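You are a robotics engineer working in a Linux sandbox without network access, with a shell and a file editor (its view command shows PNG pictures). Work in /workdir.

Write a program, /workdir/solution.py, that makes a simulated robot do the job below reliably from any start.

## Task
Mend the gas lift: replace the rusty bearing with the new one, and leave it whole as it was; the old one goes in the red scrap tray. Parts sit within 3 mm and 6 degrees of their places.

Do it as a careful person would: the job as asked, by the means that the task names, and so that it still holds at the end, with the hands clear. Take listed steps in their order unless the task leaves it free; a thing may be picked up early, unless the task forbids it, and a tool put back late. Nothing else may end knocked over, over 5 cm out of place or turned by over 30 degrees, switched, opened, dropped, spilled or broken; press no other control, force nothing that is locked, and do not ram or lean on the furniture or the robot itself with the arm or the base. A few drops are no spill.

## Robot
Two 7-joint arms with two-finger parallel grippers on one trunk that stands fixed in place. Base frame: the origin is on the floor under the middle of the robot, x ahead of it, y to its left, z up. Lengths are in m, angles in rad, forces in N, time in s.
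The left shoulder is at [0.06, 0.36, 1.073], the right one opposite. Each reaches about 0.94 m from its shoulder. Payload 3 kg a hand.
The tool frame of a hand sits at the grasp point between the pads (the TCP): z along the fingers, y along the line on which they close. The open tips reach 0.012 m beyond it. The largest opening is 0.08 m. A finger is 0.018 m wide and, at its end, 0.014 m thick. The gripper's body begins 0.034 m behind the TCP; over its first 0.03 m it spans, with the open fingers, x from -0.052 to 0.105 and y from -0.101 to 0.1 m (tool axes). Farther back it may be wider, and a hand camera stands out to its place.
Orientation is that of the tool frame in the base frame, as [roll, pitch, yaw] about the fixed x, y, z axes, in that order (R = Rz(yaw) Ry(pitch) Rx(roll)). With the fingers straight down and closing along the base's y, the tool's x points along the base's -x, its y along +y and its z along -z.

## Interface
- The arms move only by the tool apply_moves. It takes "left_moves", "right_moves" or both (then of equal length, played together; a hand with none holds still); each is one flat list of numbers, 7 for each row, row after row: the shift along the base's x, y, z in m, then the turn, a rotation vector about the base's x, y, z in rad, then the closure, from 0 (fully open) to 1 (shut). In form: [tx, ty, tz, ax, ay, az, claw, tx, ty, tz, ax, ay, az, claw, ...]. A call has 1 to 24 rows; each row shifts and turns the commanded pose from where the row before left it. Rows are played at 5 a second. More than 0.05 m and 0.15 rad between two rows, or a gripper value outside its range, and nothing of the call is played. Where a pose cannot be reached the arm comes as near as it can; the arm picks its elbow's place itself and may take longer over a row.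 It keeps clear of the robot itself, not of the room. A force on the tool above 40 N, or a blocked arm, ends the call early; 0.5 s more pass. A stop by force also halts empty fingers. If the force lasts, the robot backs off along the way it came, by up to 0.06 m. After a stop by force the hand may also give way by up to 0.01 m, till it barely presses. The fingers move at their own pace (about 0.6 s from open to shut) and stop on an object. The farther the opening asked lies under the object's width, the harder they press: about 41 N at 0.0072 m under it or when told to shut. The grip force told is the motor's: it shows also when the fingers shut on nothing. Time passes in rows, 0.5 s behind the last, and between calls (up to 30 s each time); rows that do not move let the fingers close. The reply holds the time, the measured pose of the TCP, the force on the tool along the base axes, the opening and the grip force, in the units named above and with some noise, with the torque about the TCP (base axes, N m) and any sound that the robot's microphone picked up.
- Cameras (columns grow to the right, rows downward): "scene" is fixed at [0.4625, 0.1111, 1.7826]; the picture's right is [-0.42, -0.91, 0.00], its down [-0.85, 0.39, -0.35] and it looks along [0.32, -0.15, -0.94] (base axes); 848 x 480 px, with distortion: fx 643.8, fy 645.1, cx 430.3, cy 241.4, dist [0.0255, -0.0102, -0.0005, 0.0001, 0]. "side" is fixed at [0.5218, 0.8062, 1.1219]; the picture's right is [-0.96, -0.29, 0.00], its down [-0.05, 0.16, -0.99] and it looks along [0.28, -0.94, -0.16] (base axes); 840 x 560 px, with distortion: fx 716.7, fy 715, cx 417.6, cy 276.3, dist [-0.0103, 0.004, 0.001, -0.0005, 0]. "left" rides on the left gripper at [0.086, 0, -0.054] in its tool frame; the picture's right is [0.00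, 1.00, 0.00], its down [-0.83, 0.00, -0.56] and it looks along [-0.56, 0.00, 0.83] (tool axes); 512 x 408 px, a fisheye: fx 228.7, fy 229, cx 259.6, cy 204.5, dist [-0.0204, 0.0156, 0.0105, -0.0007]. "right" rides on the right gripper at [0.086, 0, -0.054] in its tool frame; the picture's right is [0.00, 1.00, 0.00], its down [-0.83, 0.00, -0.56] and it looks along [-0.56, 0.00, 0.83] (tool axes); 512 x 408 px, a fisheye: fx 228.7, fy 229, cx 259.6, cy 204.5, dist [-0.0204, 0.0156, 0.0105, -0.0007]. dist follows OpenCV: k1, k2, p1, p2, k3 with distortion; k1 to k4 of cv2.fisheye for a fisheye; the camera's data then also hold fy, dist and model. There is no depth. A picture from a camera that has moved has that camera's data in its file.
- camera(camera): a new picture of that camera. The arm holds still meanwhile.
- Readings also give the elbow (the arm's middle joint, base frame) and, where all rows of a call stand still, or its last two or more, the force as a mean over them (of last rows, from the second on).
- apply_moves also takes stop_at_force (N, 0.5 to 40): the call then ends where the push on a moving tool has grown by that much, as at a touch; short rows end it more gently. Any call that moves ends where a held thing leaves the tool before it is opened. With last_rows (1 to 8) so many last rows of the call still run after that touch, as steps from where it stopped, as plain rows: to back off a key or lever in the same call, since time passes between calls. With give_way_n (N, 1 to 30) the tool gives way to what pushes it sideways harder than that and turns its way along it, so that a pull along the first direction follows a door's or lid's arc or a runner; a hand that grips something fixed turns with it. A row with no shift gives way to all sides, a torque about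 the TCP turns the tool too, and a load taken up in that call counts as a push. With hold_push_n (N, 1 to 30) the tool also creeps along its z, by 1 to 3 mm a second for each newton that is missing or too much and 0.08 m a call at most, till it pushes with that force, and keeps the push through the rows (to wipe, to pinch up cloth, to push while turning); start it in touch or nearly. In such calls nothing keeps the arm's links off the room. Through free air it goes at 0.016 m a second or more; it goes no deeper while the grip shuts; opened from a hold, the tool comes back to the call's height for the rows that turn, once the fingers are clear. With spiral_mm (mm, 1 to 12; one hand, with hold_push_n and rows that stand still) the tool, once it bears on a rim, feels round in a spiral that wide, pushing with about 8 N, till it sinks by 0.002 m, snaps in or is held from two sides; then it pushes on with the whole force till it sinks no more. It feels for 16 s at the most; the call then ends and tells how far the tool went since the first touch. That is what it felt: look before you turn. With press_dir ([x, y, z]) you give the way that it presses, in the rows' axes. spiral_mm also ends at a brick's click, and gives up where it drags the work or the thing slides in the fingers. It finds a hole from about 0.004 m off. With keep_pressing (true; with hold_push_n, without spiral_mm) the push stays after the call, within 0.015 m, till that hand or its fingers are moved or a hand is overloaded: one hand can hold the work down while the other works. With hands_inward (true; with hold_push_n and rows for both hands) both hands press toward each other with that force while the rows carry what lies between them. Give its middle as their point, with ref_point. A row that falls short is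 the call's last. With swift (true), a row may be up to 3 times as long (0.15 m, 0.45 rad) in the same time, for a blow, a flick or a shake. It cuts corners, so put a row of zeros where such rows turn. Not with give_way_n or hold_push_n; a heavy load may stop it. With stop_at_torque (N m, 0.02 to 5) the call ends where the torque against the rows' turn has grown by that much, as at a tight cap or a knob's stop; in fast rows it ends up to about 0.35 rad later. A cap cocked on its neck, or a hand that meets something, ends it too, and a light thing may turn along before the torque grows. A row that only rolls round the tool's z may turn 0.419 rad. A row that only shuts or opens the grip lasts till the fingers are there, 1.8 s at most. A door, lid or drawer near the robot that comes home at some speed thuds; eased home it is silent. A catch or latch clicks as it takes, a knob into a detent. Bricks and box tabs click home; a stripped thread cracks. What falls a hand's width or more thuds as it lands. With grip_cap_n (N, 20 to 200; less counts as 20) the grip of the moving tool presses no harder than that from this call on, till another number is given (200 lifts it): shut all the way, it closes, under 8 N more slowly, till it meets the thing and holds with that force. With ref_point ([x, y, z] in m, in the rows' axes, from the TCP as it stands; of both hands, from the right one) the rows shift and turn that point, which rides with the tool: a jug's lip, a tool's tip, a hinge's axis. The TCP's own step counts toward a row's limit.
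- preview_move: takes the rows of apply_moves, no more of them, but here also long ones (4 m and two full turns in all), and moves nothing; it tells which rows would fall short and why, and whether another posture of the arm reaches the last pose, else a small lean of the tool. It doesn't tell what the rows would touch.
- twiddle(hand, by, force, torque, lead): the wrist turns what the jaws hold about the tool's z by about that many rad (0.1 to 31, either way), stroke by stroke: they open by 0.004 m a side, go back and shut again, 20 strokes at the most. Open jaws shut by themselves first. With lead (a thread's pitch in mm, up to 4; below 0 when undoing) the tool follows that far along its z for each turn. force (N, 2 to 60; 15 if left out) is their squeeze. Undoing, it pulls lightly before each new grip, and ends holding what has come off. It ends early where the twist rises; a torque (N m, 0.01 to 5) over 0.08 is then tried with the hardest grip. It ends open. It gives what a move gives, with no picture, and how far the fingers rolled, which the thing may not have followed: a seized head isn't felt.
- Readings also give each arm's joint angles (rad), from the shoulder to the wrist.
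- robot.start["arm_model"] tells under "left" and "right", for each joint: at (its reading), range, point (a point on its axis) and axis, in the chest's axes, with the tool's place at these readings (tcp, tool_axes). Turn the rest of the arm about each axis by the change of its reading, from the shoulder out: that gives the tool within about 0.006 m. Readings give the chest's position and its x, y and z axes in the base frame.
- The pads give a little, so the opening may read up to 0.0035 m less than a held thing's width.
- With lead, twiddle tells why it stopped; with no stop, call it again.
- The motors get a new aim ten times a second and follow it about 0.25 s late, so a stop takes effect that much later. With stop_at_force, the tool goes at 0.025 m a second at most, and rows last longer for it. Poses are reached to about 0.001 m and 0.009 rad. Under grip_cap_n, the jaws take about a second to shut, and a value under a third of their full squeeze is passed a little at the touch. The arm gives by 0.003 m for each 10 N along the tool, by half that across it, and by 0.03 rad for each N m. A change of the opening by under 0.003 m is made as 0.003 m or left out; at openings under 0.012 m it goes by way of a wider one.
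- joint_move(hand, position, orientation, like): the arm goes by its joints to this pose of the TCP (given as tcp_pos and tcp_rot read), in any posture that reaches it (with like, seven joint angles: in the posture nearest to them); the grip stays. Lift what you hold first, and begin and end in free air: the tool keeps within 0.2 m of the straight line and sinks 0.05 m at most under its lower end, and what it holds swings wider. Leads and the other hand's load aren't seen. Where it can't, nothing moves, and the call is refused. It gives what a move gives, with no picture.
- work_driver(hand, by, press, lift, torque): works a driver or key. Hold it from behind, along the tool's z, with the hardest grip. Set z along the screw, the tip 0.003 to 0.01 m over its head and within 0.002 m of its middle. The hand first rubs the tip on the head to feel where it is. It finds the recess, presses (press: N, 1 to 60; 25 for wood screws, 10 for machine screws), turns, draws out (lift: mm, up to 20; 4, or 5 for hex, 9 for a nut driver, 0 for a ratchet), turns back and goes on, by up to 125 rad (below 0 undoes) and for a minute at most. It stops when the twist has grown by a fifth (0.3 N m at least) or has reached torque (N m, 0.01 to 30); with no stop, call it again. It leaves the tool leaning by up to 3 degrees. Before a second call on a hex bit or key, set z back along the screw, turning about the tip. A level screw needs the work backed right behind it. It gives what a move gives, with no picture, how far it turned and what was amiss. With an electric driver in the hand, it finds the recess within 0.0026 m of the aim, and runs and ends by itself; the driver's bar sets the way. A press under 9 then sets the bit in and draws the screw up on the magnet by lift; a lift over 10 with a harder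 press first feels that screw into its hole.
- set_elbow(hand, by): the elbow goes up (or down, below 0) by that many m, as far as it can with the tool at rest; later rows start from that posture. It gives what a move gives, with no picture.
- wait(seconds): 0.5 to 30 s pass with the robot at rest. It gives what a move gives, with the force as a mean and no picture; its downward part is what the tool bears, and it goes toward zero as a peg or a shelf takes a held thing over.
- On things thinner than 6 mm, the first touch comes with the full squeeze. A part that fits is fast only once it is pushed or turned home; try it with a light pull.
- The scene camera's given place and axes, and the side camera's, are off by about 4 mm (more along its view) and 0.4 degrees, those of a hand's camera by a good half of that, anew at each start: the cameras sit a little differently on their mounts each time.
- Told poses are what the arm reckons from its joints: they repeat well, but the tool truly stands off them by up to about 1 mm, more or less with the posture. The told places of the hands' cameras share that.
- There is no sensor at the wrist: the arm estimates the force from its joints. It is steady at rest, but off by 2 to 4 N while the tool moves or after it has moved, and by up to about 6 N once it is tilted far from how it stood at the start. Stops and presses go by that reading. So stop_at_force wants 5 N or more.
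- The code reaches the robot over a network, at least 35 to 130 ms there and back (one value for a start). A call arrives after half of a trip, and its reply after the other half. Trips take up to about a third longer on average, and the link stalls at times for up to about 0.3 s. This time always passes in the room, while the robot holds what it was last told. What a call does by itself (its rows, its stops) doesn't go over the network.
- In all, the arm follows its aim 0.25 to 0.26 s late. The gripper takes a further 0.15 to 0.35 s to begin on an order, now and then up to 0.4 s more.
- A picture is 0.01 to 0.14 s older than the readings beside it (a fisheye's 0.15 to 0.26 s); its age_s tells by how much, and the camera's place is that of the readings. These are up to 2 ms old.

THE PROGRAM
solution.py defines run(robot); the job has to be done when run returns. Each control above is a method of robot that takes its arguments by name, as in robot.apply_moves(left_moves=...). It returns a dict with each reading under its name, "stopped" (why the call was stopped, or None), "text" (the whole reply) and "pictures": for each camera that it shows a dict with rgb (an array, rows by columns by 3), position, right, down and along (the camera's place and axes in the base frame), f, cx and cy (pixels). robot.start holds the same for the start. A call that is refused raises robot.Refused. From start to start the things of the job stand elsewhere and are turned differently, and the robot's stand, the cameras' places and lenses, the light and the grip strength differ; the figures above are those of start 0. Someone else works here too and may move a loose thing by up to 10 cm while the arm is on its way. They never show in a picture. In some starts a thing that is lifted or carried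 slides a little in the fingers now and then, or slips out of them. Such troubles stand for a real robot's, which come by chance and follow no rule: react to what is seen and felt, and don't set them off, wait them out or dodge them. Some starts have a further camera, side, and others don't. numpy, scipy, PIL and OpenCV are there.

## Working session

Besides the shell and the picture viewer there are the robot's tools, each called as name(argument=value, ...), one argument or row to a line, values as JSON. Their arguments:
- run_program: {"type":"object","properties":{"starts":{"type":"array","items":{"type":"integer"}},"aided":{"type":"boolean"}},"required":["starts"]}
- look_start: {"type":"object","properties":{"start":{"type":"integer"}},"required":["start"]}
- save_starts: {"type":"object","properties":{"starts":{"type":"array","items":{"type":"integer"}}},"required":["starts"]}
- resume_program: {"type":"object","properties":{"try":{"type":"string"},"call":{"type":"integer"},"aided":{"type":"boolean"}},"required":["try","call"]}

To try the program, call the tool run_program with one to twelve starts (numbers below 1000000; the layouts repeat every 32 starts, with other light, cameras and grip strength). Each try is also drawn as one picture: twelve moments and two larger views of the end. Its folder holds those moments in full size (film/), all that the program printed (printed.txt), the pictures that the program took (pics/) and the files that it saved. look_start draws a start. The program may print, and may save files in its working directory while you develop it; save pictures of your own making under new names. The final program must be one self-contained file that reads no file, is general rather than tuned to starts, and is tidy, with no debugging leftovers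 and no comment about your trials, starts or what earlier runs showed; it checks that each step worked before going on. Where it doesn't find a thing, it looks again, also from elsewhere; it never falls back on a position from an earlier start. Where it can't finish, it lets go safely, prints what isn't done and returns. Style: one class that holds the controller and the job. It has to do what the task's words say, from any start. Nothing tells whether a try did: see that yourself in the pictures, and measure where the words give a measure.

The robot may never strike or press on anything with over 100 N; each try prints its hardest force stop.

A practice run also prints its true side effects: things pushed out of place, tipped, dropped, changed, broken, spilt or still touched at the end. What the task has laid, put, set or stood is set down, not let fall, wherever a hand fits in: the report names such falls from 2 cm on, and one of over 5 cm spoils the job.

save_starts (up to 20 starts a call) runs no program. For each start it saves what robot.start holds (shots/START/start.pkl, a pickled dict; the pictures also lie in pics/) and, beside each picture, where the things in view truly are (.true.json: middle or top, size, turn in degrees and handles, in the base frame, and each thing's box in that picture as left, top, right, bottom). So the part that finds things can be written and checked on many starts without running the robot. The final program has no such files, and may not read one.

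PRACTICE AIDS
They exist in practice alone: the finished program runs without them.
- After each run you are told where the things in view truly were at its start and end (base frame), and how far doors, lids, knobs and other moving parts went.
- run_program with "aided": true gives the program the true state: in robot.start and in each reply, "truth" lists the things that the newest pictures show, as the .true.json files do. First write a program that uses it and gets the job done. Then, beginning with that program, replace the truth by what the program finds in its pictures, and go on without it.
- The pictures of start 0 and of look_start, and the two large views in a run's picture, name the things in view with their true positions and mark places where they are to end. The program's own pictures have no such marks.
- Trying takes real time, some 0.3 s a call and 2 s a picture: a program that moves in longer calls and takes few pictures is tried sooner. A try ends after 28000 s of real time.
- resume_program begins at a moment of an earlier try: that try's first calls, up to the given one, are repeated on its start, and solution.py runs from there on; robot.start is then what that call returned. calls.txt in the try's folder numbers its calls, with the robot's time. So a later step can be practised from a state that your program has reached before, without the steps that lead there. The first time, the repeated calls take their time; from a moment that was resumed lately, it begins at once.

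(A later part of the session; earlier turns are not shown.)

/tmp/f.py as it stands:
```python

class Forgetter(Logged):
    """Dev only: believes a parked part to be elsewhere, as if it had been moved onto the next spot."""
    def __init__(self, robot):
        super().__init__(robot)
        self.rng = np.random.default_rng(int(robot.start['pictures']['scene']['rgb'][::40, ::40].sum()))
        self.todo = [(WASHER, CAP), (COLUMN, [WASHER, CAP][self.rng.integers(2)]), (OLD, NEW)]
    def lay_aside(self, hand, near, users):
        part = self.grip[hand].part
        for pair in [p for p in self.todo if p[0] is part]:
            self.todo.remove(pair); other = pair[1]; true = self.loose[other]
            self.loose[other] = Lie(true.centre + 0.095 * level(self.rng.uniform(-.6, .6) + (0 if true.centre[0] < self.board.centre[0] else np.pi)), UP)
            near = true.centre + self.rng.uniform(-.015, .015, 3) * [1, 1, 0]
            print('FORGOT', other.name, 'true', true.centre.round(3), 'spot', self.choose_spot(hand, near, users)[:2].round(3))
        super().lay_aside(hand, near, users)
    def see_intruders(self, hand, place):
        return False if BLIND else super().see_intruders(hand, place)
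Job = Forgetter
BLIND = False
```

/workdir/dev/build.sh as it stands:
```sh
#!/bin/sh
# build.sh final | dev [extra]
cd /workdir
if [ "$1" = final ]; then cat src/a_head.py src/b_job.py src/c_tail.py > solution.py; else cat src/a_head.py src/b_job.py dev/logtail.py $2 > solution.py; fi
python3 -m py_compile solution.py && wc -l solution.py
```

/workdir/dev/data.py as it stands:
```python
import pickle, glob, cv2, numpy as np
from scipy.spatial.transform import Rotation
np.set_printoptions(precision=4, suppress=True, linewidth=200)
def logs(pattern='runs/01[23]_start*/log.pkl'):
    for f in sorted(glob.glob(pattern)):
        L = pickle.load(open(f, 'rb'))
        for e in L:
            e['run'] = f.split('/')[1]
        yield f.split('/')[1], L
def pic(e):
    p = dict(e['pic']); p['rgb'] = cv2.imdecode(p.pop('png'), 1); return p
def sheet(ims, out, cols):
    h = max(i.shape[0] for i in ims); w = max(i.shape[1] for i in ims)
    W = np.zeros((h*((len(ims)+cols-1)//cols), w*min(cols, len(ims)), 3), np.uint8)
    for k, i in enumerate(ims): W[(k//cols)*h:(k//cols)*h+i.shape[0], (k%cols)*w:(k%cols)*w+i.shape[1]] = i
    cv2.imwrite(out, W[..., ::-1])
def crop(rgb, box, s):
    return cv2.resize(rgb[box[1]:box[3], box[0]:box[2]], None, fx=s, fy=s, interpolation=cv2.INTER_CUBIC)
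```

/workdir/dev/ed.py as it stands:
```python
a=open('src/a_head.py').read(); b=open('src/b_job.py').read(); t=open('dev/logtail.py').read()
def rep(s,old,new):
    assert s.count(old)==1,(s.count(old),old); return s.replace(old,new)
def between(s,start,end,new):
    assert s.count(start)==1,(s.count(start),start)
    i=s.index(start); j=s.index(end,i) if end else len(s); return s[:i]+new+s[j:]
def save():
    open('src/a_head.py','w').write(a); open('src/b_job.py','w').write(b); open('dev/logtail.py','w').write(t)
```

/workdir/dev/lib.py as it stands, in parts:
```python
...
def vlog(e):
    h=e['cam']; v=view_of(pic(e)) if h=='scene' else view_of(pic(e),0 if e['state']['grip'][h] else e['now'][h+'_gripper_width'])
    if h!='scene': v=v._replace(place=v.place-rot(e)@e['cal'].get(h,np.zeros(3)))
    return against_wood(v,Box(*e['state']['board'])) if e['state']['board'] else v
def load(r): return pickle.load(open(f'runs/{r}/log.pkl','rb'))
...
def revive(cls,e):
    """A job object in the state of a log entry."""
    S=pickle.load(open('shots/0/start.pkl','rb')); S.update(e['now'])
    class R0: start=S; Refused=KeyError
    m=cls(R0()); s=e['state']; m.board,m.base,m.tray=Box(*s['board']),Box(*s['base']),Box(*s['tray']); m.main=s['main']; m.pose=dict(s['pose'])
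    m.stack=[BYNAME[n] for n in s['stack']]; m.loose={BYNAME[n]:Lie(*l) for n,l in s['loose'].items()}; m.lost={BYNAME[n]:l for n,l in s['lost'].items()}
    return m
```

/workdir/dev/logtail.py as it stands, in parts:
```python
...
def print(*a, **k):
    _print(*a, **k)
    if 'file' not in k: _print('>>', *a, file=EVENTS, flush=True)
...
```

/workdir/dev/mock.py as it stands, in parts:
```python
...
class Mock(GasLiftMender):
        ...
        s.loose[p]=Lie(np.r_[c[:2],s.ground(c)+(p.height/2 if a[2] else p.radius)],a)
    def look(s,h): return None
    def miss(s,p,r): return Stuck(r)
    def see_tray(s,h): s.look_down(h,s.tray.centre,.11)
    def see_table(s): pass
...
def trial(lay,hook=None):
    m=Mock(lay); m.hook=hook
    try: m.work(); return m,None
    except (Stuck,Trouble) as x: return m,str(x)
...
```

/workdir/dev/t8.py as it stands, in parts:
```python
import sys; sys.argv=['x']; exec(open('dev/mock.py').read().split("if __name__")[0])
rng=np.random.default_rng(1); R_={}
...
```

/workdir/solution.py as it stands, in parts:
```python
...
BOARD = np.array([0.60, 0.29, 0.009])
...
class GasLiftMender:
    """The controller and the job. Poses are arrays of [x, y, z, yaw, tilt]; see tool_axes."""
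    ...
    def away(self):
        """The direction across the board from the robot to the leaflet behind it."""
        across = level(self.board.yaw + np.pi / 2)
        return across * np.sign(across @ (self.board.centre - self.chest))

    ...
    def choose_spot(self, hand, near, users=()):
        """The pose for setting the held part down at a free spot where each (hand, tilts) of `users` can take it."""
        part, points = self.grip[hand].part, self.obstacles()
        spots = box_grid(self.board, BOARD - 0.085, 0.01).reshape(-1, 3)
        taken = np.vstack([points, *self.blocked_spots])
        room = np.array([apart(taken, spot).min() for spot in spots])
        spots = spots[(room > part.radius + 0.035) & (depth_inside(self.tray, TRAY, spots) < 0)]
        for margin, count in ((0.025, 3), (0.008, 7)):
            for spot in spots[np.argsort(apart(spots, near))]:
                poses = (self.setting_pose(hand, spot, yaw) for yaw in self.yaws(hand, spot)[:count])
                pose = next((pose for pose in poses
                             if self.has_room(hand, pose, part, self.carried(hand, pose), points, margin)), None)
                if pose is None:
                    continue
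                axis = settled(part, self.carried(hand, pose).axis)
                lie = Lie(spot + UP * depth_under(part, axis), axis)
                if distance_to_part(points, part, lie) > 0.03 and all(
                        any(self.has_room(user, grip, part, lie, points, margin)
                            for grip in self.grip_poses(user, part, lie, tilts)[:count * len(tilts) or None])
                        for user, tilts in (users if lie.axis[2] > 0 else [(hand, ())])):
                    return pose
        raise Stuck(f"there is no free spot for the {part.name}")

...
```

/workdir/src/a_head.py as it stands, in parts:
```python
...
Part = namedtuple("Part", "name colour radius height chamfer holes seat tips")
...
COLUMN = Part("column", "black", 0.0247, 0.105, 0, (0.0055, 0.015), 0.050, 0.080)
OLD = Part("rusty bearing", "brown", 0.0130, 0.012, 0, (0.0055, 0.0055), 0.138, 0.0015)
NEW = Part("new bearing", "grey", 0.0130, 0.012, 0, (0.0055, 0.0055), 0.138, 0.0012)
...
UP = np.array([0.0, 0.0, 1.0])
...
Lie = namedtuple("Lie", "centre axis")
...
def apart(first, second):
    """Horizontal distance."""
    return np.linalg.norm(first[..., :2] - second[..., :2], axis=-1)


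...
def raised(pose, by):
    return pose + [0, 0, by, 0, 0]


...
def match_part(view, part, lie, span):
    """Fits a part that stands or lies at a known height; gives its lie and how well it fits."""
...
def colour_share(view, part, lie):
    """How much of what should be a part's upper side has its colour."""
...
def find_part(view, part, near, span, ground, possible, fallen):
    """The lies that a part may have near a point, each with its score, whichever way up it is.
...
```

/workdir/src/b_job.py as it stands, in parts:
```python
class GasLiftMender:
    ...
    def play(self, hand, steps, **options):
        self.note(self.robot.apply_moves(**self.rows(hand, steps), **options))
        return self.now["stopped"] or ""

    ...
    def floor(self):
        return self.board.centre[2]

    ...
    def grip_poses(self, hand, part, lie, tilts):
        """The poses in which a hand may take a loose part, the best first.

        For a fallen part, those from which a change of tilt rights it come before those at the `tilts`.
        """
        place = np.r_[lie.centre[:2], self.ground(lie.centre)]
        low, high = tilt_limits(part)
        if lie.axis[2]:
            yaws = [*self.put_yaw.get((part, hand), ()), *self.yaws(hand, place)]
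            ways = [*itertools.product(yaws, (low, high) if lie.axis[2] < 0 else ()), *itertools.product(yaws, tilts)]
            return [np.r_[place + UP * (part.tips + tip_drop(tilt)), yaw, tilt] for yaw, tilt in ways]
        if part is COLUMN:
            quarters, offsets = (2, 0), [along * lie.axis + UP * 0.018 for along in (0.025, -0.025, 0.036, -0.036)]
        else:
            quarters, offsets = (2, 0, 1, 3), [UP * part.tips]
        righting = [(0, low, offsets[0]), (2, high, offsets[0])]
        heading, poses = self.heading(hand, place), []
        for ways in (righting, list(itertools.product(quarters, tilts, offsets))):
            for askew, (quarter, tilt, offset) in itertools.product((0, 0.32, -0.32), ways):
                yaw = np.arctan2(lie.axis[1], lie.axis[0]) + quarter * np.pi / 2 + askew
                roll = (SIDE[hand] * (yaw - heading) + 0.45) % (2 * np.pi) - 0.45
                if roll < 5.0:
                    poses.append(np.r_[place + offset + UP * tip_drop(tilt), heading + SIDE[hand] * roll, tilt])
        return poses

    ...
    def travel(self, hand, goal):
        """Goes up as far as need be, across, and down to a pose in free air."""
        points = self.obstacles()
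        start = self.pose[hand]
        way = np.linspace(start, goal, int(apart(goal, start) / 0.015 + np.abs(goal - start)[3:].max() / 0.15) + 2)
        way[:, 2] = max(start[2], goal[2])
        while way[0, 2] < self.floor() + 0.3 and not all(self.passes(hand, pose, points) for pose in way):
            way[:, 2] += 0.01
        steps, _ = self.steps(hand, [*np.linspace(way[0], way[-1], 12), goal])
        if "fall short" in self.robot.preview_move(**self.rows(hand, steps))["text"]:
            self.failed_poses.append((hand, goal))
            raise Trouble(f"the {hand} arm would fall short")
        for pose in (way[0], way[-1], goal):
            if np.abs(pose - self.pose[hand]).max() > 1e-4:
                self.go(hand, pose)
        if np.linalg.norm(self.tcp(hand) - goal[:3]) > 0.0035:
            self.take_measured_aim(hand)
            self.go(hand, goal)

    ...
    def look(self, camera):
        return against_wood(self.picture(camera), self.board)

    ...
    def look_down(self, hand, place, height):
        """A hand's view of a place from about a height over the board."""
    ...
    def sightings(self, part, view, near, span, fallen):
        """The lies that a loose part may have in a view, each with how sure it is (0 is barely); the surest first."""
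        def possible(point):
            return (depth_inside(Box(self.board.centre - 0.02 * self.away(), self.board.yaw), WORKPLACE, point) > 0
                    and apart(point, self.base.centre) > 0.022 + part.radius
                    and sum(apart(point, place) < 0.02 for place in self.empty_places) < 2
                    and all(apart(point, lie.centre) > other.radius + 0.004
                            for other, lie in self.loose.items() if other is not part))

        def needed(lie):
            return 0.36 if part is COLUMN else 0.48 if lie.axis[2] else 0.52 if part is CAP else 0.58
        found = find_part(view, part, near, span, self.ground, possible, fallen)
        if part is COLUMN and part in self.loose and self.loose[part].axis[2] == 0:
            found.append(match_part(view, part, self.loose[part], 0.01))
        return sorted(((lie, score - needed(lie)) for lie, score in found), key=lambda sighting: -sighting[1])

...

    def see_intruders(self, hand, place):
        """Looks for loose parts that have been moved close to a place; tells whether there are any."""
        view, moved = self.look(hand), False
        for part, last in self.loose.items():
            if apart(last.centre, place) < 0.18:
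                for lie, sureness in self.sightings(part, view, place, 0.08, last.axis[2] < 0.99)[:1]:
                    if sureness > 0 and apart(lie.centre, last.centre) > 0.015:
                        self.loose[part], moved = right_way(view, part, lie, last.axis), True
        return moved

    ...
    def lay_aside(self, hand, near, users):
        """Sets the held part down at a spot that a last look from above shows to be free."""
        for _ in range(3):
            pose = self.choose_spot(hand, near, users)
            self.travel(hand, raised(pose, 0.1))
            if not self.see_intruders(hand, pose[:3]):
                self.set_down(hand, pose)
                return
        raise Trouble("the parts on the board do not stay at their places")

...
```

View /workdir/v/col20.png

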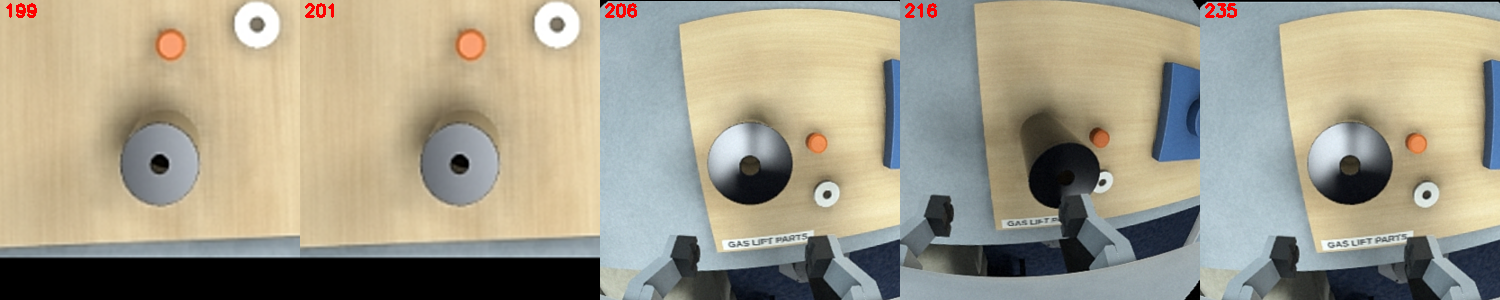

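```bash
cd /workdir && python3 - <<'EOF'
exec(open('dev/ed.py').read())
a=rep(a,'''OLD = Part(''','''GLEAMING_COLUMN = COLUMN._replace(colour="grey")
OLD = Part(''')
b=rep(b,'''        if part is COLUMN and part in self.loose and self.loose[part].axis[2] == 0:
            found.append(match_part(view, part, self.loose[part], 0.01))
''','''        if part is COLUMN:
            found += find_part(view, GLEAMING_COLUMN, near, span, self.ground, possible, fallen=False)
            if part in self.loose and self.loose[part].axis[2] == 0:
                found.append(match_part(view, part, self.loose[part], 0.01))
''')
b=rep(b,'''    def see_intruders(self, hand, place):
        """Looks for loose parts that have been moved close to a place; tells whether there are any."""
        view, moved = self.look(hand), False
''','''    def see_intruders(self, hand, place):
        """Looks for loose parts that have been moved close to where a hand is to go; tells whether there are any."""
        view, moved = self.look_down(hand, place, place[2] - self.floor() + 0.1), False
''')
b=rep(b,'''            self.travel(hand, raised(pose, 0.1))
''','')
save()
EOF
cat > dev/gleam.py <<'EOF'
exec(open('dev/lib.py').read()); exec(open('src/b_job.py').read())
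import glob,os,collections
runs=[r.split('/')[1] for r in sorted(glob.glob('runs/0[23]*/log.pkl'))][::-1][int(sys.argv[1])::2]
t0=time.time(); stats=collections.defaultdict(list)
for r in runs:
    if time.time()-t0>450: break
    try: L=load(r)
    except Exception: continue
    for e in L:
        s=e['state']
        if 'column' not in s['loose'] or s['loose']['column'][1][2]<.99 or not e['truth']: continue
        t=e['truth']['lift column']; c=np.array(t['centre'])
        if t['tilt']>3 or apart(c,s['loose']['column'][0])>.01: continue
        near=e['cam']!='scene' and apart(s['pose'][e['cam']],c)<.02
        if not (near or e['cam']=='scene'): continue
        v=vlog(e); m=revive(GasLiftMender,e); keep=GLEAMING_COLUMN
        q=m.sightings(COLUMN,v,c if near else m.board.centre,.13 if near else .5,False)
        good=[x for l,x in q if apart(l.centre,c)<.02]; bad=[x for l,x in q if apart(l.centre,c)>=.02]
        k='hover' if near else 'scene'
        stats[k].append((max(good,default=-1),max(bad,default=-1),colour_share(v,COLUMN,Lie(c,UP)),apart(q[0][0].centre,c) if q else 1))
        if max(good,default=-1)<.05 or max(bad,default=-1)>-.08: print(r,e['n'],k,np.round(stats[k][-1],3))
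for k,x in stats.items(): print(k,len(x),np.percentile(x,[0,5,50,95,100],axis=0).round(3).T.tolist())
EOF
(python3 dev/gleam.py 0 > /tmp/g0 2>&1 &  python3 dev/gleam.py 1 > /tmp/g1 2>&1; wait); tail -n 15 /tmp/g0 /tmp/g1
```

```text
==> /tmp/g0 <==
hover 44 [[0.094, 0.166, 0.317, 0.376, 0.403], [-1.0, -0.348, -0.205, -0.127, -0.087], [0.5, 0.625, 0.9, 1.0, 1.0], [0.0, 0.001, 0.001, 0.002, 0.003]]
scene 13 [[0.283, 0.285, 0.368, 0.384, 0.386], [-0.179, -0.169, -0.134, -0.113, -0.112], [0.0, 0.0, 1.0, 1.0, 1.0], [0.001, 0.001, 0.003, 0.011, 0.011]]

==> /tmp/g1 <==
027_start1 127 scene [ 0.422 -0.046  0.425  0.015]
027_start1 129 scene [ 0.409 -0.056  0.45   0.015]
hover 40 [[0.216, 0.24, 0.321, 0.371, 0.408], [-0.271, -0.241, -0.185, -0.132, -0.095], [0.475, 0.621, 0.9, 0.975, 1.0], [0.0, 0.0, 0.001, 0.002, 0.003]]
scene 16 [[0.255, 0.257, 0.364, 0.429, 0.431], [-0.2, -0.196, -0.148, -0.054, -0.046], [0.0, 0.0, 1.0, 1.0, 1.0], [0.002, 0.003, 0.007, 0.015, 0.015]]
```

```bash
cd /workdir && python3 - <<'EOF'
s=open('dev/mock.py').read()
if 'see_intruders' not in s:
    s=s.replace("    def look(s,h): return None\n","    def look(s,h): return None\n    def see_intruders(s,h,p): s.look_down(h,p,p[2]-s.floor()+.1); return False\n")
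    open('dev/mock.py','w').write(s)
EOF
timeout 500 python3 dev/mock.py plain 2>&1 | tail -5 | cut -c1-200; dev/build.sh dev /tmp/f.py
```

```text
20 None ['rus:l-23/14', 'rus:r24/14', 'new:r-83/0', 'new:l-35/14', 'col:l-11/14', 'was:l-13/14', 'cap:l-12/14'] 1.3
25 None ['rus:l-24/14', 'rus:r26/14', 'new:r12/14', 'new:l-35/14', 'col:l-8/14', 'was:l-15/14', 'cap:l-13/14'] 1.3
1508 solution.py
```

run_program(
  starts=[3,9,20,7],
  aided=true,
)

```text
start 3: the program ran to its end; ended at 323 s after 249 calls; force stops 0; side effects: none; picture: runs/034_start3/film.png
truly, at the start (base frame, m): clamped gas cylinder middle [0.764, 0.148, 0.834], turned -65.0 degrees; new bearing middle [0.715, -0.048, 0.755], turned -108.0 degrees; lift column middle [0.764, 0.148, 0.851], turned -65.0 degrees; nylon washer middle [0.764, 0.148, 0.908], turned -65.0 degrees; retaining cap middle [0.764, 0.148, 0.921], turned -65.0 degrees; red scrap tray top [0.786, -0.12, 0.753], turned -92.0 degrees
truly, at the end (base frame, m): clamped gas cylinder middle [0.764, 0.148, 0.834], turned -65.0 degrees; new bearing middle [0.764, 0.148, 0.893], turned -90.0 degrees; lift column middle [0.764, 0.148, 0.851], turned -62.0 degrees; nylon washer middle [0.765, 0.149, 0.908], turned -63.0 degrees; retaining cap middle [0.764, 0.148, 0.921], turned -65.0 degrees; rusty bearing middle [0.784, -0.121, 0.759], turned -90.0 degrees; red scrap tray top [0.788, -0.119, 0.753], turned -92.0 degrees
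FORGOT cap true [0.767 0.311 0.757] spot [0.767 0.321]
FORGOT cap true [0.766 0.311 0.757] spot [0.777 0.301]
FORGOT new bearing true [ 0.715 -0.051  0.755] spot [ 0.693 -0.043]
The gas lift is mended, and the rusty bearing is in the tray.
END 322.5 cpu 5

start 9: the program ran to its end; ended at 309 s after 247 calls; force stops 0; side effects: none; picture: runs/034_start9/film.png
truly, at the start (base frame, m): clamped gas cylinder middle [0.757, 0.144, 0.834], turned -104.0 degrees; new bearing middle [0.655, -0.164, 0.755], turned -59.0 degrees; lift column middle [0.757, 0.144, 0.851], turned -104.0 degrees; nylon washer middle [0.757, 0.144, 0.908], turned -104.0 degrees; retaining cap middle [0.757, 0.144, 0.921], turned -104.0 degrees; red scrap tray top [0.767, -0.147, 0.753], turned -91.0 degrees
truly, at the end (base frame, m): clamped gas cylinder middle [0.757, 0.144, 0.834], turned -104.0 degrees; new bearing middle [0.757, 0.144, 0.893], turned -34.0 degrees; lift column middle [0.758, 0.144, 0.851], turned -103.0 degrees; nylon washer middle [0.757, 0.143, 0.908], turned -101.0 degrees; retaining cap middle [0.757, 0.144, 0.921], turned -104.0 degrees; rusty bearing middle [0.767, -0.148, 0.759], turned -130.0 degrees; red scrap tray top [0.768, -0.147, 0.753], turned -91.0 degrees
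FORGOT cap true [0.745 0.31  0.757] spot [0.744 0.298]
FORGOT cap true [0.744 0.31  0.757] spot [0.765 0.308]
FORGOT new bearing true [ 0.654 -0.162  0.755] spot [ 0.638 -0.164]
The gas lift is mended, and the rusty bearing is in the tray.
END 308.9 cpu 5

start 20: the program ran to its end; ended at 427 s after 320 calls; force stops 0; side effects: none; picture: runs/034_start20/film.png
truly, at the start (base frame, m): clamped gas cylinder middle [0.792, 0.041, 0.834], turned -94.0 degrees; new bearing middle [0.785, -0.07, 0.755], turned -180.0 degrees; lift column middle [0.792, 0.041, 0.851], turned -94.0 degrees; nylon washer middle [0.792, 0.041, 0.908], turned -94.0 degrees; retaining cap middle [0.792, 0.041, 0.921], turned -94.0 degrees; red scrap tray top [0.764, -0.158, 0.753], turned -92.0 degrees; scrap tray middle [0.764, -0.158, 0.76], turned -92.0 degrees
truly, at the end (base frame, m): clamped gas cylinder middle [0.792, 0.04, 0.834], turned -94.0 degrees; new bearing middle [0.792, 0.04, 0.893], turned -94.0 degrees; lift column middle [0.792, 0.04, 0.851], turned -99.0 degrees; nylon washer middle [0.792, 0.04, 0.908], turned -95.0 degrees; retaining cap middle [0.792, 0.04, 0.921], turned -95.0 degrees; rusty bearing middle [0.764, -0.159, 0.759], turned -116.0 degrees; red scrap tray top [0.764, -0.158, 0.753], turned -92.0 degrees
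FORGOT cap true [0.77  0.199 0.757] spot [0.77 0.19]
Trying again: stopped in row 6 (left hand): the held thing left the tool; the commanded pose is now the measured one
FORGOT cap true [0.769 0.199 0.757] spot [0.781 0.21 ]
FORGOT new bearing true [ 0.786 -0.072  0.755] spot [0.676 0.102]
Trying again: the right arm would fall short
Trying again: the right arm would fall short
The gas lift is mended, and the rusty bearing is in the tray.
END 426.5 cpu 7

start 7: the program ran to its end; ended at 310 s after 252 calls; force stops 0; side effects: none; picture: runs/034_start7/film.png
truly, at the start (base frame, m): clamped gas cylinder middle [0.722, 0.105, 0.834], turned -114.0 degrees; new bearing middle [0.673, -0.03, 0.755], turned 2.0 degrees; lift column middle [0.722, 0.105, 0.851], turned -114.0 degrees; nylon washer middle [0.722, 0.105, 0.908], turned -114.0 degrees; retaining cap middle [0.722, 0.105, 0.921], turned -114.0 degrees; red scrap tray top [0.756, -0.115, 0.753], turned -88.0 degrees
truly, at the end (base frame, m): clamped gas cylinder middle [0.722, 0.105, 0.834], turned -114.0 degrees; new bearing middle [0.722, 0.104, 0.893], turned -2.0 degrees; lift column middle [0.722, 0.104, 0.851], turned -115.0 degrees; nylon washer middle [0.722, 0.104, 0.908], turned -115.0 degrees; retaining cap middle [0.722, 0.105, 0.921], turned -114.0 degrees; rusty bearing middle [0.757, -0.114, 0.759], turned -126.0 degrees; red scrap tray top [0.757, -0.115, 0.753], turned -88.0 degrees
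FORGOT cap true [0.708 0.264 0.757] spot [0.698 0.265]
FORGOT cap true [0.708 0.264 0.757] spot [0.729 0.266]
FORGOT new bearing true [ 0.67  -0.031  0.755] spot [ 0.642 -0.062]
The gas lift is mended, and the rusty bearing is in the tray.
END 309.7 cpu 5
```

```bash
cd /workdir && dev/build.sh final && awk 'length > 120 {print FILENAME": "FNR": "length}' solution.py; md5sum solution.py
```

```text
1406 solution.py
a7b260c56d6f1c4a48bc820941dbf15c  solution.py
```

run_program(
  starts=[32000,32033,32067,32100,32134,32167,32201,32234,32268,32301,32335,32372],
)

```text
start 32000: the program ran to its end; ended at 351 s after 263 calls; force stops 0; side effects: none; picture: runs/035_start32000/film.png
truly, at the start (base frame, m): clamped gas cylinder middle [0.803, 0.082, 0.834], turned -70.0 degrees; new bearing middle [0.729, -0.057, 0.755], turned -92.0 degrees; lift column middle [0.803, 0.082, 0.851], turned -70.0 degrees; nylon washer middle [0.803, 0.082, 0.908], turned -70.0 degrees; retaining cap middle [0.803, 0.082, 0.921], turned -70.0 degrees; red scrap tray top [0.716, -0.176, 0.753], turned 166.0 degrees
truly, at the end (base frame, m): clamped gas cylinder middle [0.803, 0.082, 0.834], turned -70.0 degrees; new bearing middle [0.803, 0.083, 0.893], turned -81.0 degrees; lift column middle [0.802, 0.082, 0.851], turned -66.0 degrees; nylon washer middle [0.803, 0.082, 0.908], turned -67.0 degrees; retaining cap middle [0.803, 0.082, 0.921], turned -70.0 degrees; rusty bearing middle [0.715, -0.177, 0.759], turned -23.0 degrees; red scrap tray top [0.717, -0.175, 0.753], turned 166.0 degrees
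Trying again: the rusty bearing is not where it was
The gas lift is mended, and the rusty bearing is in the tray.

start 32033: the program ran to its end; ended at 351 s after 269 calls; force stops 0; side effects: none; picture: runs/035_start32033/film.png
truly, at the start (base frame, m): clamped gas cylinder middle [0.694, 0.143, 0.834], turned -119.0 degrees; new bearing middle [0.659, -0.128, 0.755], turned -135.0 degrees; lift column middle [0.694, 0.143, 0.851], turned -119.0 degrees; nylon washer middle [0.694, 0.143, 0.908], turned -119.0 degrees; retaining cap middle [0.694, 0.143, 0.921], turned -119.0 degrees; red scrap tray top [0.746, -0.12, 0.753], turned -89.0 degrees; gas lift parts board middle [0.717, 0.095, 0.744], turned -89.0 degrees
truly, at the end (base frame, m): clamped gas cylinder middle [0.694, 0.143, 0.834], turned -120.0 degrees; new bearing middle [0.694, 0.143, 0.893], turned -114.0 degrees; lift column middle [0.694, 0.143, 0.851], turned -124.0 degrees; nylon washer middle [0.694, 0.143, 0.908], turned -121.0 degrees; retaining cap middle [0.694, 0.143, 0.921], turned -124.0 degrees; rusty bearing middle [0.747, -0.121, 0.759], turned -129.0 degrees; red scrap tray top [0.747, -0.12, 0.753], turned -89.0 degrees
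Trying again: stopped in row 7 (left hand): the held thing left the tool; the commanded pose is now the measured one
The gas lift is mended, and the rusty bearing is in the tray.

start 32067: the program ran to its end; ended at 366 s after 254 calls; force stops 0; side effects: lift bearing old on the floor; lift bearing old was dropped, not set down; picture: runs/035_start32067/film.png
truly, at the start (base frame, m): clamped gas cylinder middle [0.764, 0.148, 0.834], turned -65.0 degrees; new bearing middle [0.715, -0.048, 0.755], turned -108.0 degrees; lift column middle [0.764, 0.148, 0.851], turned -65.0 degrees; nylon washer middle [0.764, 0.148, 0.908], turned -65.0 degrees; retaining cap middle [0.764, 0.148, 0.921], turned -65.0 degrees; red scrap tray top [0.786, -0.12, 0.753], turned -92.0 degrees
truly, at the end (base frame, m): 
Trying again: stopped in row 6 (right hand): the held thing left the tool; the commanded pose is now the measured one
Giving up: the rusty bearing is not to be found within reach. Not done: putting the new bearing on, putting the column on, putting the washer on, putting the cap on, pressing the cap home, scrapping the rusty bearing.

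start 32100: the program ran to its end; ended at 242 s after 204 calls; force stops 0; side effects: none; picture: runs/035_start32100/film.png
truly, at the start (base frame, m): clamped gas cylinder middle [0.687, 0.248, 0.834], turned -141.0 degrees; new bearing middle [0.668, 0.049, 0.755], turned -13.0 degrees; lift column middle [0.687, 0.248, 0.851], turned -141.0 degrees; nylon washer middle [0.687, 0.248, 0.908], turned -141.0 degrees; retaining cap middle [0.687, 0.248, 0.921], turned -141.0 degrees; red scrap tray top [0.742, 0.003, 0.753], turned -89.0 degrees; scrap tray middle [0.742, 0.003, 0.76], turned -89.0 degrees
truly, at the end (base frame, m): clamped gas cylinder middle [0.687, 0.248, 0.834], turned -141.0 degrees; new bearing middle [0.687, 0.249, 0.893], turned 4.0 degrees; lift column middle [0.688, 0.249, 0.851], turned -144.0 degrees; nylon washer middle [0.688, 0.248, 0.908], turned -153.0 degrees; retaining cap middle [0.687, 0.248, 0.921], turned -141.0 degrees; rusty bearing middle [0.739, -0.001, 0.759], turned -158.0 degrees; red scrap tray top [0.743, 0.003, 0.753], turned -89.0 degrees
The gas lift is mended, and the rusty bearing is in the tray.

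start 32134: the program ran to its end; ended at 293 s after 232 calls; force stops 0; side effects: none; picture: runs/035_start32134/film.png
truly, at the start (base frame, m): clamped gas cylinder middle [0.797, 0.134, 0.834], turned -90.0 degrees; new bearing middle [0.718, -0.172, 0.755], turned 77.0 degrees; lift column middle [0.797, 0.134, 0.851], turned -90.0 degrees; nylon washer middle [0.797, 0.134, 0.908], turned -90.0 degrees; retaining cap middle [0.797, 0.134, 0.921], turned -90.0 degrees; red scrap tray top [0.803, -0.093, 0.753], turned -97.0 degrees; scrap tray middle [0.803, -0.093, 0.76], turned -97.0 degrees
truly, at the end (base frame, m): clamped gas cylinder middle [0.797, 0.134, 0.834], turned -90.0 degrees; new bearing middle [0.797, 0.134, 0.893], turned 97.0 degrees; lift column middle [0.797, 0.134, 0.851], turned -91.0 degrees; nylon washer middle [0.797, 0.134, 0.908], turned -89.0 degrees; retaining cap middle [0.797, 0.134, 0.921], turned -90.0 degrees; rusty bearing middle [0.803, -0.093, 0.759], turned -95.0 degrees; red scrap tray top [0.803, -0.093, 0.753], turned -97.0 degrees
The gas lift is mended, and the rusty bearing is in the tray.

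start 32167: the program ran to its end; ended at 357 s after 263 calls; force stops 0; side effects: none; picture: runs/035_start32167/film.png
truly, at the start (base frame, m): clamped gas cylinder middle [0.722, 0.105, 0.834], turned -114.0 degrees; new bearing middle [0.673, -0.03, 0.755], turned 2.0 degrees; lift column middle [0.722, 0.105, 0.851], turned -114.0 degrees; nylon washer middle [0.722, 0.105, 0.908], turned -114.0 degrees; retaining cap middle [0.722, 0.105, 0.921], turned -114.0 degrees; red scrap tray top [0.756, -0.115, 0.753], turned -88.0 degrees; scrap tray middle [0.756, -0.115, 0.76], turned -88.0 degrees
truly, at the end (base frame, m): clamped gas cylinder middle [0.722, 0.105, 0.834], turned -114.0 degrees; new bearing middle [0.723, 0.105, 0.893], turned 0.0 degrees; lift column middle [0.722, 0.105, 0.851], turned -115.0 degrees; nylon washer middle [0.722, 0.105, 0.908], turned -129.0 degrees; retaining cap middle [0.722, 0.105, 0.921], turned -114.0 degrees; rusty bearing middle [0.757, -0.116, 0.759], turned -140.0 degrees; red scrap tray top [0.756, -0.115, 0.753], turned -88.0 degrees
Trying again: stopped in row 3 (left hand): the held thing left the tool; the commanded pose is now the measured one
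The gas lift is mended, and the rusty bearing is in the tray.

start 32201: the program ran to its end; ended at 314 s after 241 calls; force stops 0; side effects: none; picture: runs/035_start32201/film.png
truly, at the start (base frame, m): clamped gas cylinder middle [0.757, 0.144, 0.834], turned -104.0 degrees; new bearing middle [0.655, -0.164, 0.755], turned -59.0 degrees; lift column middle [0.757, 0.144, 0.851], turned -104.0 degrees; nylon washer middle [0.757, 0.144, 0.908], turned -104.0 degrees; retaining cap middle [0.757, 0.144, 0.921], turned -104.0 degrees; red scrap tray top [0.767, -0.147, 0.753], turned -91.0 degrees
truly, at the end (base frame, m): clamped gas cylinder middle [0.757, 0.144, 0.834], turned -104.0 degrees; new bearing middle [0.757, 0.144, 0.893], turned -30.0 degrees; lift column middle [0.757, 0.144, 0.851], turned -103.0 degrees; nylon washer middle [0.758, 0.143, 0.908], turned -105.0 degrees; retaining cap middle [0.757, 0.144, 0.921], turned -103.0 degrees; rusty bearing middle [0.766, -0.147, 0.759], turned -109.0 degrees; red scrap tray top [0.768, -0.147, 0.753], turned -91.0 degrees
The gas lift is mended, and the rusty bearing is in the tray.

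start 32234: the program ran to its end; ended at 306 s after 238 calls; force stops 0; side effects: none; picture: runs/035_start32234/film.png
truly, at the start (base frame, m): clamped gas cylinder middle [0.806, 0.211, 0.834], turned -47.0 degrees; new bearing middle [0.791, 0.036, 0.755], turned -150.0 degrees; lift column middle [0.806, 0.211, 0.851], turned -47.0 degrees; nylon washer middle [0.806, 0.211, 0.908], turned -47.0 degrees; retaining cap middle [0.806, 0.211, 0.921], turned -47.0 degrees; red scrap tray top [0.859, -0.082, 0.753], turned -91.0 degrees
truly, at the end (base frame, m): clamped gas cylinder middle [0.806, 0.211, 0.834], turned -47.0 degrees; new bearing middle [0.806, 0.211, 0.893], turned -138.0 degrees; lift column middle [0.806, 0.211, 0.851], turned -47.0 degrees; nylon washer middle [0.806, 0.211, 0.908], turned -46.0 degrees; retaining cap middle [0.806, 0.211, 0.921], turned -47.0 degrees; rusty bearing middle [0.858, -0.083, 0.759], turned -54.0 degrees; red scrap tray top [0.86, -0.081, 0.753], turned -91.0 degrees
The gas lift is mended, and the rusty bearing is in the tray.

start 32268: the program ran to its end; ended at 295 s after 234 calls; force stops 0; side effects: none; picture: runs/035_start32268/film.png
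truly, at the start (base frame, m): clamped gas cylinder middle [0.705, 0.054, 0.834], turned -113.0 degrees; new bearing middle [0.659, -0.229, 0.755], turned 96.0 degrees; lift column middle [0.705, 0.054, 0.851], turned -113.0 degrees; nylon washer middle [0.705, 0.054, 0.908], turned -113.0 degrees; retaining cap middle [0.705, 0.054, 0.921], turned -113.0 degrees; red scrap tray top [0.746, -0.251, 0.753], turned -94.0 degrees
truly, at the end (base frame, m): clamped gas cylinder middle [0.705, 0.054, 0.834], turned -113.0 degrees; new bearing middle [0.705, 0.054, 0.893], turned 116.0 degrees; lift column middle [0.705, 0.054, 0.851], turned -112.0 degrees; nylon washer middle [0.704, 0.054, 0.908], turned -112.0 degrees; retaining cap middle [0.705, 0.054, 0.921], turned -114.0 degrees; rusty bearing middle [0.746, -0.253, 0.759], turned -129.0 degrees; red scrap tray top [0.747, -0.251, 0.753], turned -94.0 degrees
The gas lift is mended, and the rusty bearing is in the tray.

start 32301: the program ran to its end; ended at 269 s after 206 calls; force stops 0; side effects: none; picture: runs/035_start32301/film.png
truly, at the start (base frame, m): clamped gas cylinder middle [0.826, 0.138, 0.834], turned -117.0 degrees; new bearing middle [0.721, 0.016, 0.755], turned -180.0 degrees; lift column middle [0.826, 0.138, 0.851], turned -117.0 degrees; nylon washer middle [0.826, 0.138, 0.908], turned -117.0 degrees; retaining cap middle [0.826, 0.138, 0.921], turned -117.0 degrees; red scrap tray top [0.739, -0.108, 0.753], turned 179.0 degrees
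truly, at the end (base frame, m): clamped gas cylinder middle [0.826, 0.139, 0.834], turned -117.0 degrees; new bearing middle [0.826, 0.139, 0.893], turned -162.0 degrees; lift column middle [0.825, 0.139, 0.851], turned -121.0 degrees; nylon washer middle [0.826, 0.138, 0.908], turned -122.0 degrees; retaining cap middle [0.826, 0.139, 0.921], turned -118.0 degrees; rusty bearing middle [0.739, -0.108, 0.759], turned -141.0 degrees; red scrap tray top [0.739, -0.108, 0.753], turned 179.0 degrees
The gas lift is mended, and the rusty bearing is in the tray.

start 32335: the program ran to its end; ended at 308 s after 239 calls; force stops 0; side effects: none; picture: runs/035_start32335/film.png
truly, at the start (base frame, m): clamped gas cylinder middle [0.738, 0.072, 0.834], turned -107.0 degrees; new bearing middle [0.662, -0.047, 0.755], turned -89.0 degrees; lift column middle [0.738, 0.072, 0.851], turned -107.0 degrees; nylon washer middle [0.738, 0.072, 0.908], turned -107.0 degrees; retaining cap middle [0.738, 0.072, 0.921], turned -107.0 degrees; red scrap tray top [0.773, -0.111, 0.753], turned -89.0 degrees; scrap tray middle [0.773, -0.111, 0.76], turned -89.0 degrees
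truly, at the end (base frame, m): clamped gas cylinder middle [0.738, 0.072, 0.834], turned -107.0 degrees; new bearing middle [0.738, 0.071, 0.893], turned -95.0 degrees; lift column middle [0.737, 0.072, 0.851], turned -107.0 degrees; nylon washer middle [0.738, 0.071, 0.908], turned -106.0 degrees; retaining cap middle [0.738, 0.072, 0.921], turned -105.0 degrees; rusty bearing middle [0.771, -0.111, 0.759], turned -110.0 degrees; red scrap tray top [0.773, -0.111, 0.753], turned -89.0 degrees
The gas lift is mended, and the rusty bearing is in the tray.

start 32372: the program ran to its end; ended at 346 s after 261 calls; force stops 0; side effects: none; picture: runs/035_start32372/film.png
truly, at the start (base frame, m): clamped gas cylinder middle [0.792, 0.041, 0.834], turned -94.0 degrees; new bearing middle [0.785, -0.07, 0.755], turned -180.0 degrees; lift column middle [0.792, 0.041, 0.851], turned -94.0 degrees; nylon washer middle [0.792, 0.041, 0.908], turned -94.0 degrees; retaining cap middle [0.792, 0.041, 0.921], turned -94.0 degrees; red scrap tray top [0.764, -0.158, 0.753], turned -92.0 degrees
truly, at the end (base frame, m): clamped gas cylinder middle [0.792, 0.04, 0.834], turned -94.0 degrees; new bearing middle [0.791, 0.04, 0.893], turned -75.0 degrees; lift column middle [0.792, 0.04, 0.851], turned -95.0 degrees; nylon washer middle [0.792, 0.041, 0.908], turned -95.0 degrees; retaining cap middle [0.792, 0.04, 0.921], turned -94.0 degrees; rusty bearing middle [0.763, -0.159, 0.759], turned -100.0 degrees; red scrap tray top [0.764, -0.158, 0.753], turned -92.0 degrees
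The gas lift is mended, and the rusty bearing is in the tray.
```

View /workdir/runs/035_start32067/film.png

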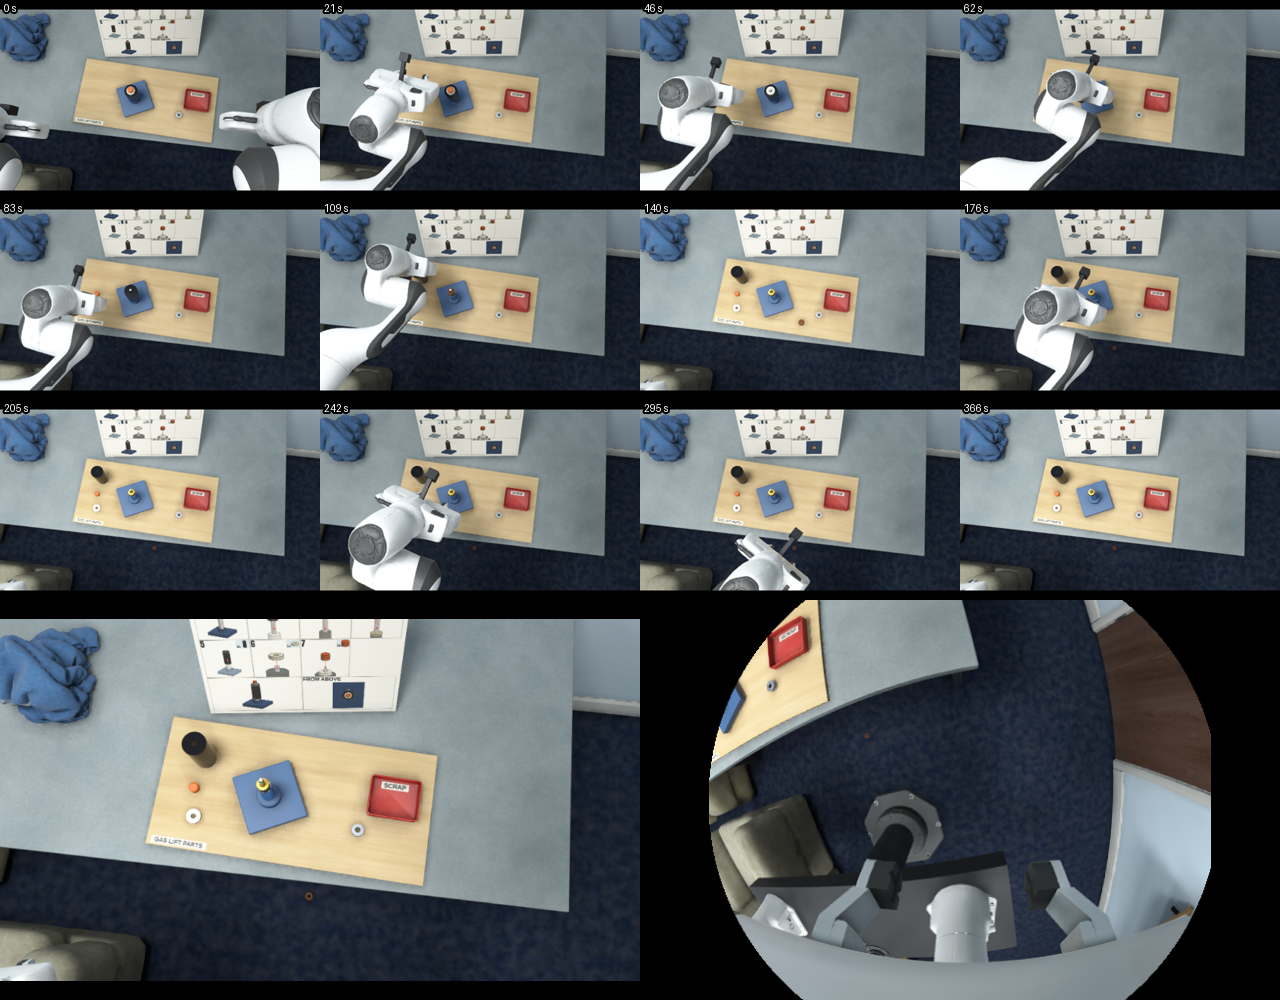

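```bash
cd /workdir && ls runs/035_start32067/pics | grep png | tr '\n' ' '; echo; ls runs/035_start32000/pics | grep png | tr '\n' ' '; echo; sed -n 112,150p runs/035_start32067/calls.txt | tr '\n' ';' | sed 's/apply_moves/mv/g; s/preview_move/pv/g'
```

```text
000_left.png 000_right.png 000_scene.png 000_side.png 010_scene.png 016_left.png 020_left.png 032_left.png 045_left.png 055_left.png 069_left.png 079_left.png 094_left.png 104_left.png 118_left.png 127_left.png 136_right.png 141_right.png 160_left.png 163_scene.png 165_scene.png 170_right.png 178_left.png 184_left.png 191_right.png 196_right.png 202_right.png 208_left.png 212_right.png 219_left.png 227_right.png 231_scene.png 236_right.png 244_left.png 249_left.png 256_right.png 261_right.png 268_right.png 272_right.png 277_left.png 282_right.png 289_left.png 
000_left.png 000_right.png 000_scene.png 000_side.png 010_scene.png 016_left.png 020_left.png 032_left.png 045_left.png 055_left.png 070_left.png 079_left.png 094_left.png 104_left.png 118_left.png 127_left.png 137_right.png 142_right.png 152_left.png 155_scene.png 157_scene.png 162_left.png 171_right.png 181_right.png 189_right.png 196_right.png 204_left.png 219_left.png 225_left.png 243_left.png 248_left.png 263_left.png 269_left.png 296_left.png 301_scene.png 
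112 148.1 s wait;113 148.2 s camera;114 148.4 s pv;115 149.9 s mv;116 152.2 s mv;117 153.2 s wait;118 153.3 s camera;119 154.2 s mv;120 157.6 s mv;121 159.1 s mv;122 160.2 s mv;123 160.4 s pv;124 161.8 s mv;125 163.6 s mv;126 165.8 s wait;127 167.2 s mv;128 169.0 s mv;129 171.8 s mv;130 171.9 s pv;131 175.3 s mv;132 176.5 s mv;133 177.6 s wait;134 177.7 s camera;135 180.2 s mv;136 181.3 s wait;137 181.4 s camera;138 182.6 s wait;139 182.8 s camera;140 183.1 s pv;141 186.5 s mv;142 188.5 s mv;143 189.6 s wait;144 189.7 s camera;145 191.4 s mv;146 194.0 s mv;147 194.1 s pv;148 197.5 s mv;149 199.5 s mv;150 200.6 s wait;
```

```bash
cd /workdir && python3 - <<'EOF'
import cv2,numpy as np
ims=[cv2.resize(cv2.imread(f'runs/035_start{p}.png')[40:360,80:440],(315,280)) for p in ('32067/pics/141_right','32000/pics/127_left','32000/pics/142_right','32000/pics/162_left')]
cv2.imwrite('v/miss2.png',np.hstack(ims))
EOF
```

```text
(no output)
```

View /workdir/v/miss2.png

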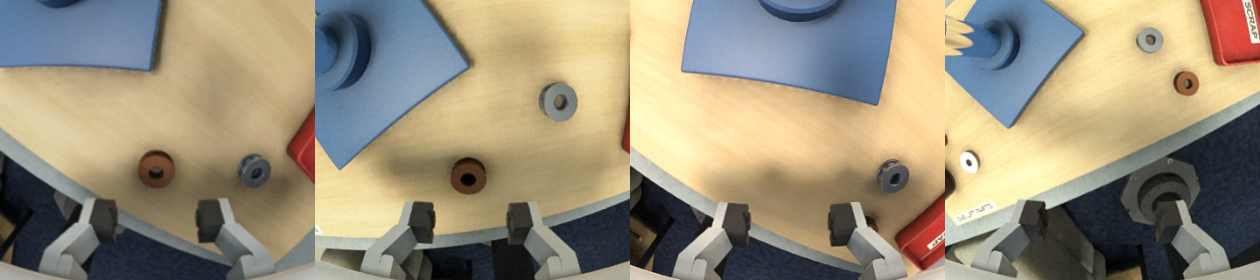

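```bash
cd /workdir && cp solution.py dev/final_v2.py && rm -rf dev/src_v2 && cp -r src dev/src_v2 && cat > dev/spots.py <<'EOF'
import sys,builtins; sys.argv=['x']; src=open('dev/mock.py').read().split("if __name__")[0]; exec(src)
pr=print; builtins.print=lambda *a:None
import collections; D=collections.defaultdict(list); orig=GasLiftMender.choose_spot
def cs(s,h,near,users=()):
    p=orig(s,h,near,users); D[s.grip[h].part.name].append(round(((p[:3]-s.board.centre)@s.away()+BOARD[1]/2)*100)); return p
GasLiftMender.choose_spot=cs
for lay in LAY:
    m,x=trial(lay)
    if x or len(m.trace)>9 or 'SHORT' in m.trace: pr(lay[0],x,m.trace[3:])
for k,v in D.items(): pr(k,sorted(v))
EOF
python3 dev/spots.py; python3 - <<'EOF'
exec(open('dev/ed.py').read())
b=rep(b,'''        """The pose for setting the held part down at a free spot where each (hand, tilts) of `users` can take it."""
''','''        """The pose for setting the held part down at a free spot where each (hand, tilts) of `users` can take it.

        The best spots are close to `near`, but not to the table's front edge.
        """
''')
b=rep(b,'''        for margin, count in ((0.025, 3), (0.008, 7)):
            for spot in spots[np.argsort(apart(spots, near))]:
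''','''        to_front = np.maximum((self.board.centre - spots) @ self.away() - 0.03, 0)
        for margin, count in ((0.025, 3), (0.008, 7)):
            for spot in spots[np.argsort(apart(spots, near) + 2 * to_front)]:
''')
save()
EOF
echo; python3 dev/spots.py
```

```text
20 None ['rus:l-23/14', 'rus:r24/14', 'new:r-83/0', 'new:l-35/14', 'col:l-11/14', 'was:l-13/14', 'cap:l-12/14']
25 None ['rus:l-24/14', 'rus:r26/14', 'new:r12/14', 'new:l-35/14', 'col:l-8/14', 'was:l-15/14', 'cap:l-13/14']
cap [11, 12, 12, 12, 13, 13, 13, 13, 13, 13, 13, 13, 13, 13, 13, 13, 13, 13, 13, 13, 13, 13, 13, 13, 13, 13, 13, 13, 13, 13, 13, 16]
washer [6, 6, 6, 7, 7, 7, 7, 7, 7, 7, 7, 7, 7, 7, 7, 7, 7, 7, 7, 7, 7, 7, 7, 7, 7, 7, 7, 7, 7, 7, 9, 20]
column [14, 14, 14, 14, 14, 14, 14, 15, 15, 15, 18, 19, 19, 19, 19, 20, 20, 20, 20, 20, 20, 21, 21, 21, 21, 21, 21, 21, 21, 21, 21, 21]
rusty bearing [4, 4, 4, 4, 4, 4, 4, 4, 5, 5, 5, 5, 5, 5, 5, 5, 6, 6, 6, 6, 7, 7, 7, 9]
new bearing [5, 5, 11]

20 None ['rus:l-23/14', 'rus:r24/14', 'new:r-83/0', 'new:l-35/14', 'col:l-11/14', 'was:l-22/14', 'cap:l-12/14']
25 None ['rus:l-24/14', 'rus:r26/14', 'new:r12/14', 'new:l-35/14', 'col:l-13/14', 'was:l6/14', 'cap:l-13/14']
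cap [11, 12, 12, 12, 13, 13, 13, 13, 13, 13, 13, 13, 13, 13, 13, 13, 13, 13, 13, 13, 13, 13, 13, 13, 13, 13, 13, 13, 13, 13, 13, 16]
washer [6, 9, 11, 11, 11, 11, 11, 11, 11, 11, 11, 18, 18, 19, 19, 20, 21, 21, 21, 21, 21, 21, 21, 21, 21, 21, 22, 22, 22, 23, 23, 23]
column [6, 6, 9, 12, 12, 12, 12, 13, 18, 20, 20, 20, 20, 20, 20, 21, 21, 21, 21, 21, 21, 21, 21, 21, 22, 22, 22, 22, 24, 24, 25, 25]
rusty bearing [4, 4, 5, 5, 5, 5, 5, 5, 5, 5, 5, 6, 6, 6, 7, 7, 7, 7, 8, 8, 8, 8, 8, 9]
new bearing [5, 5, 12]
```

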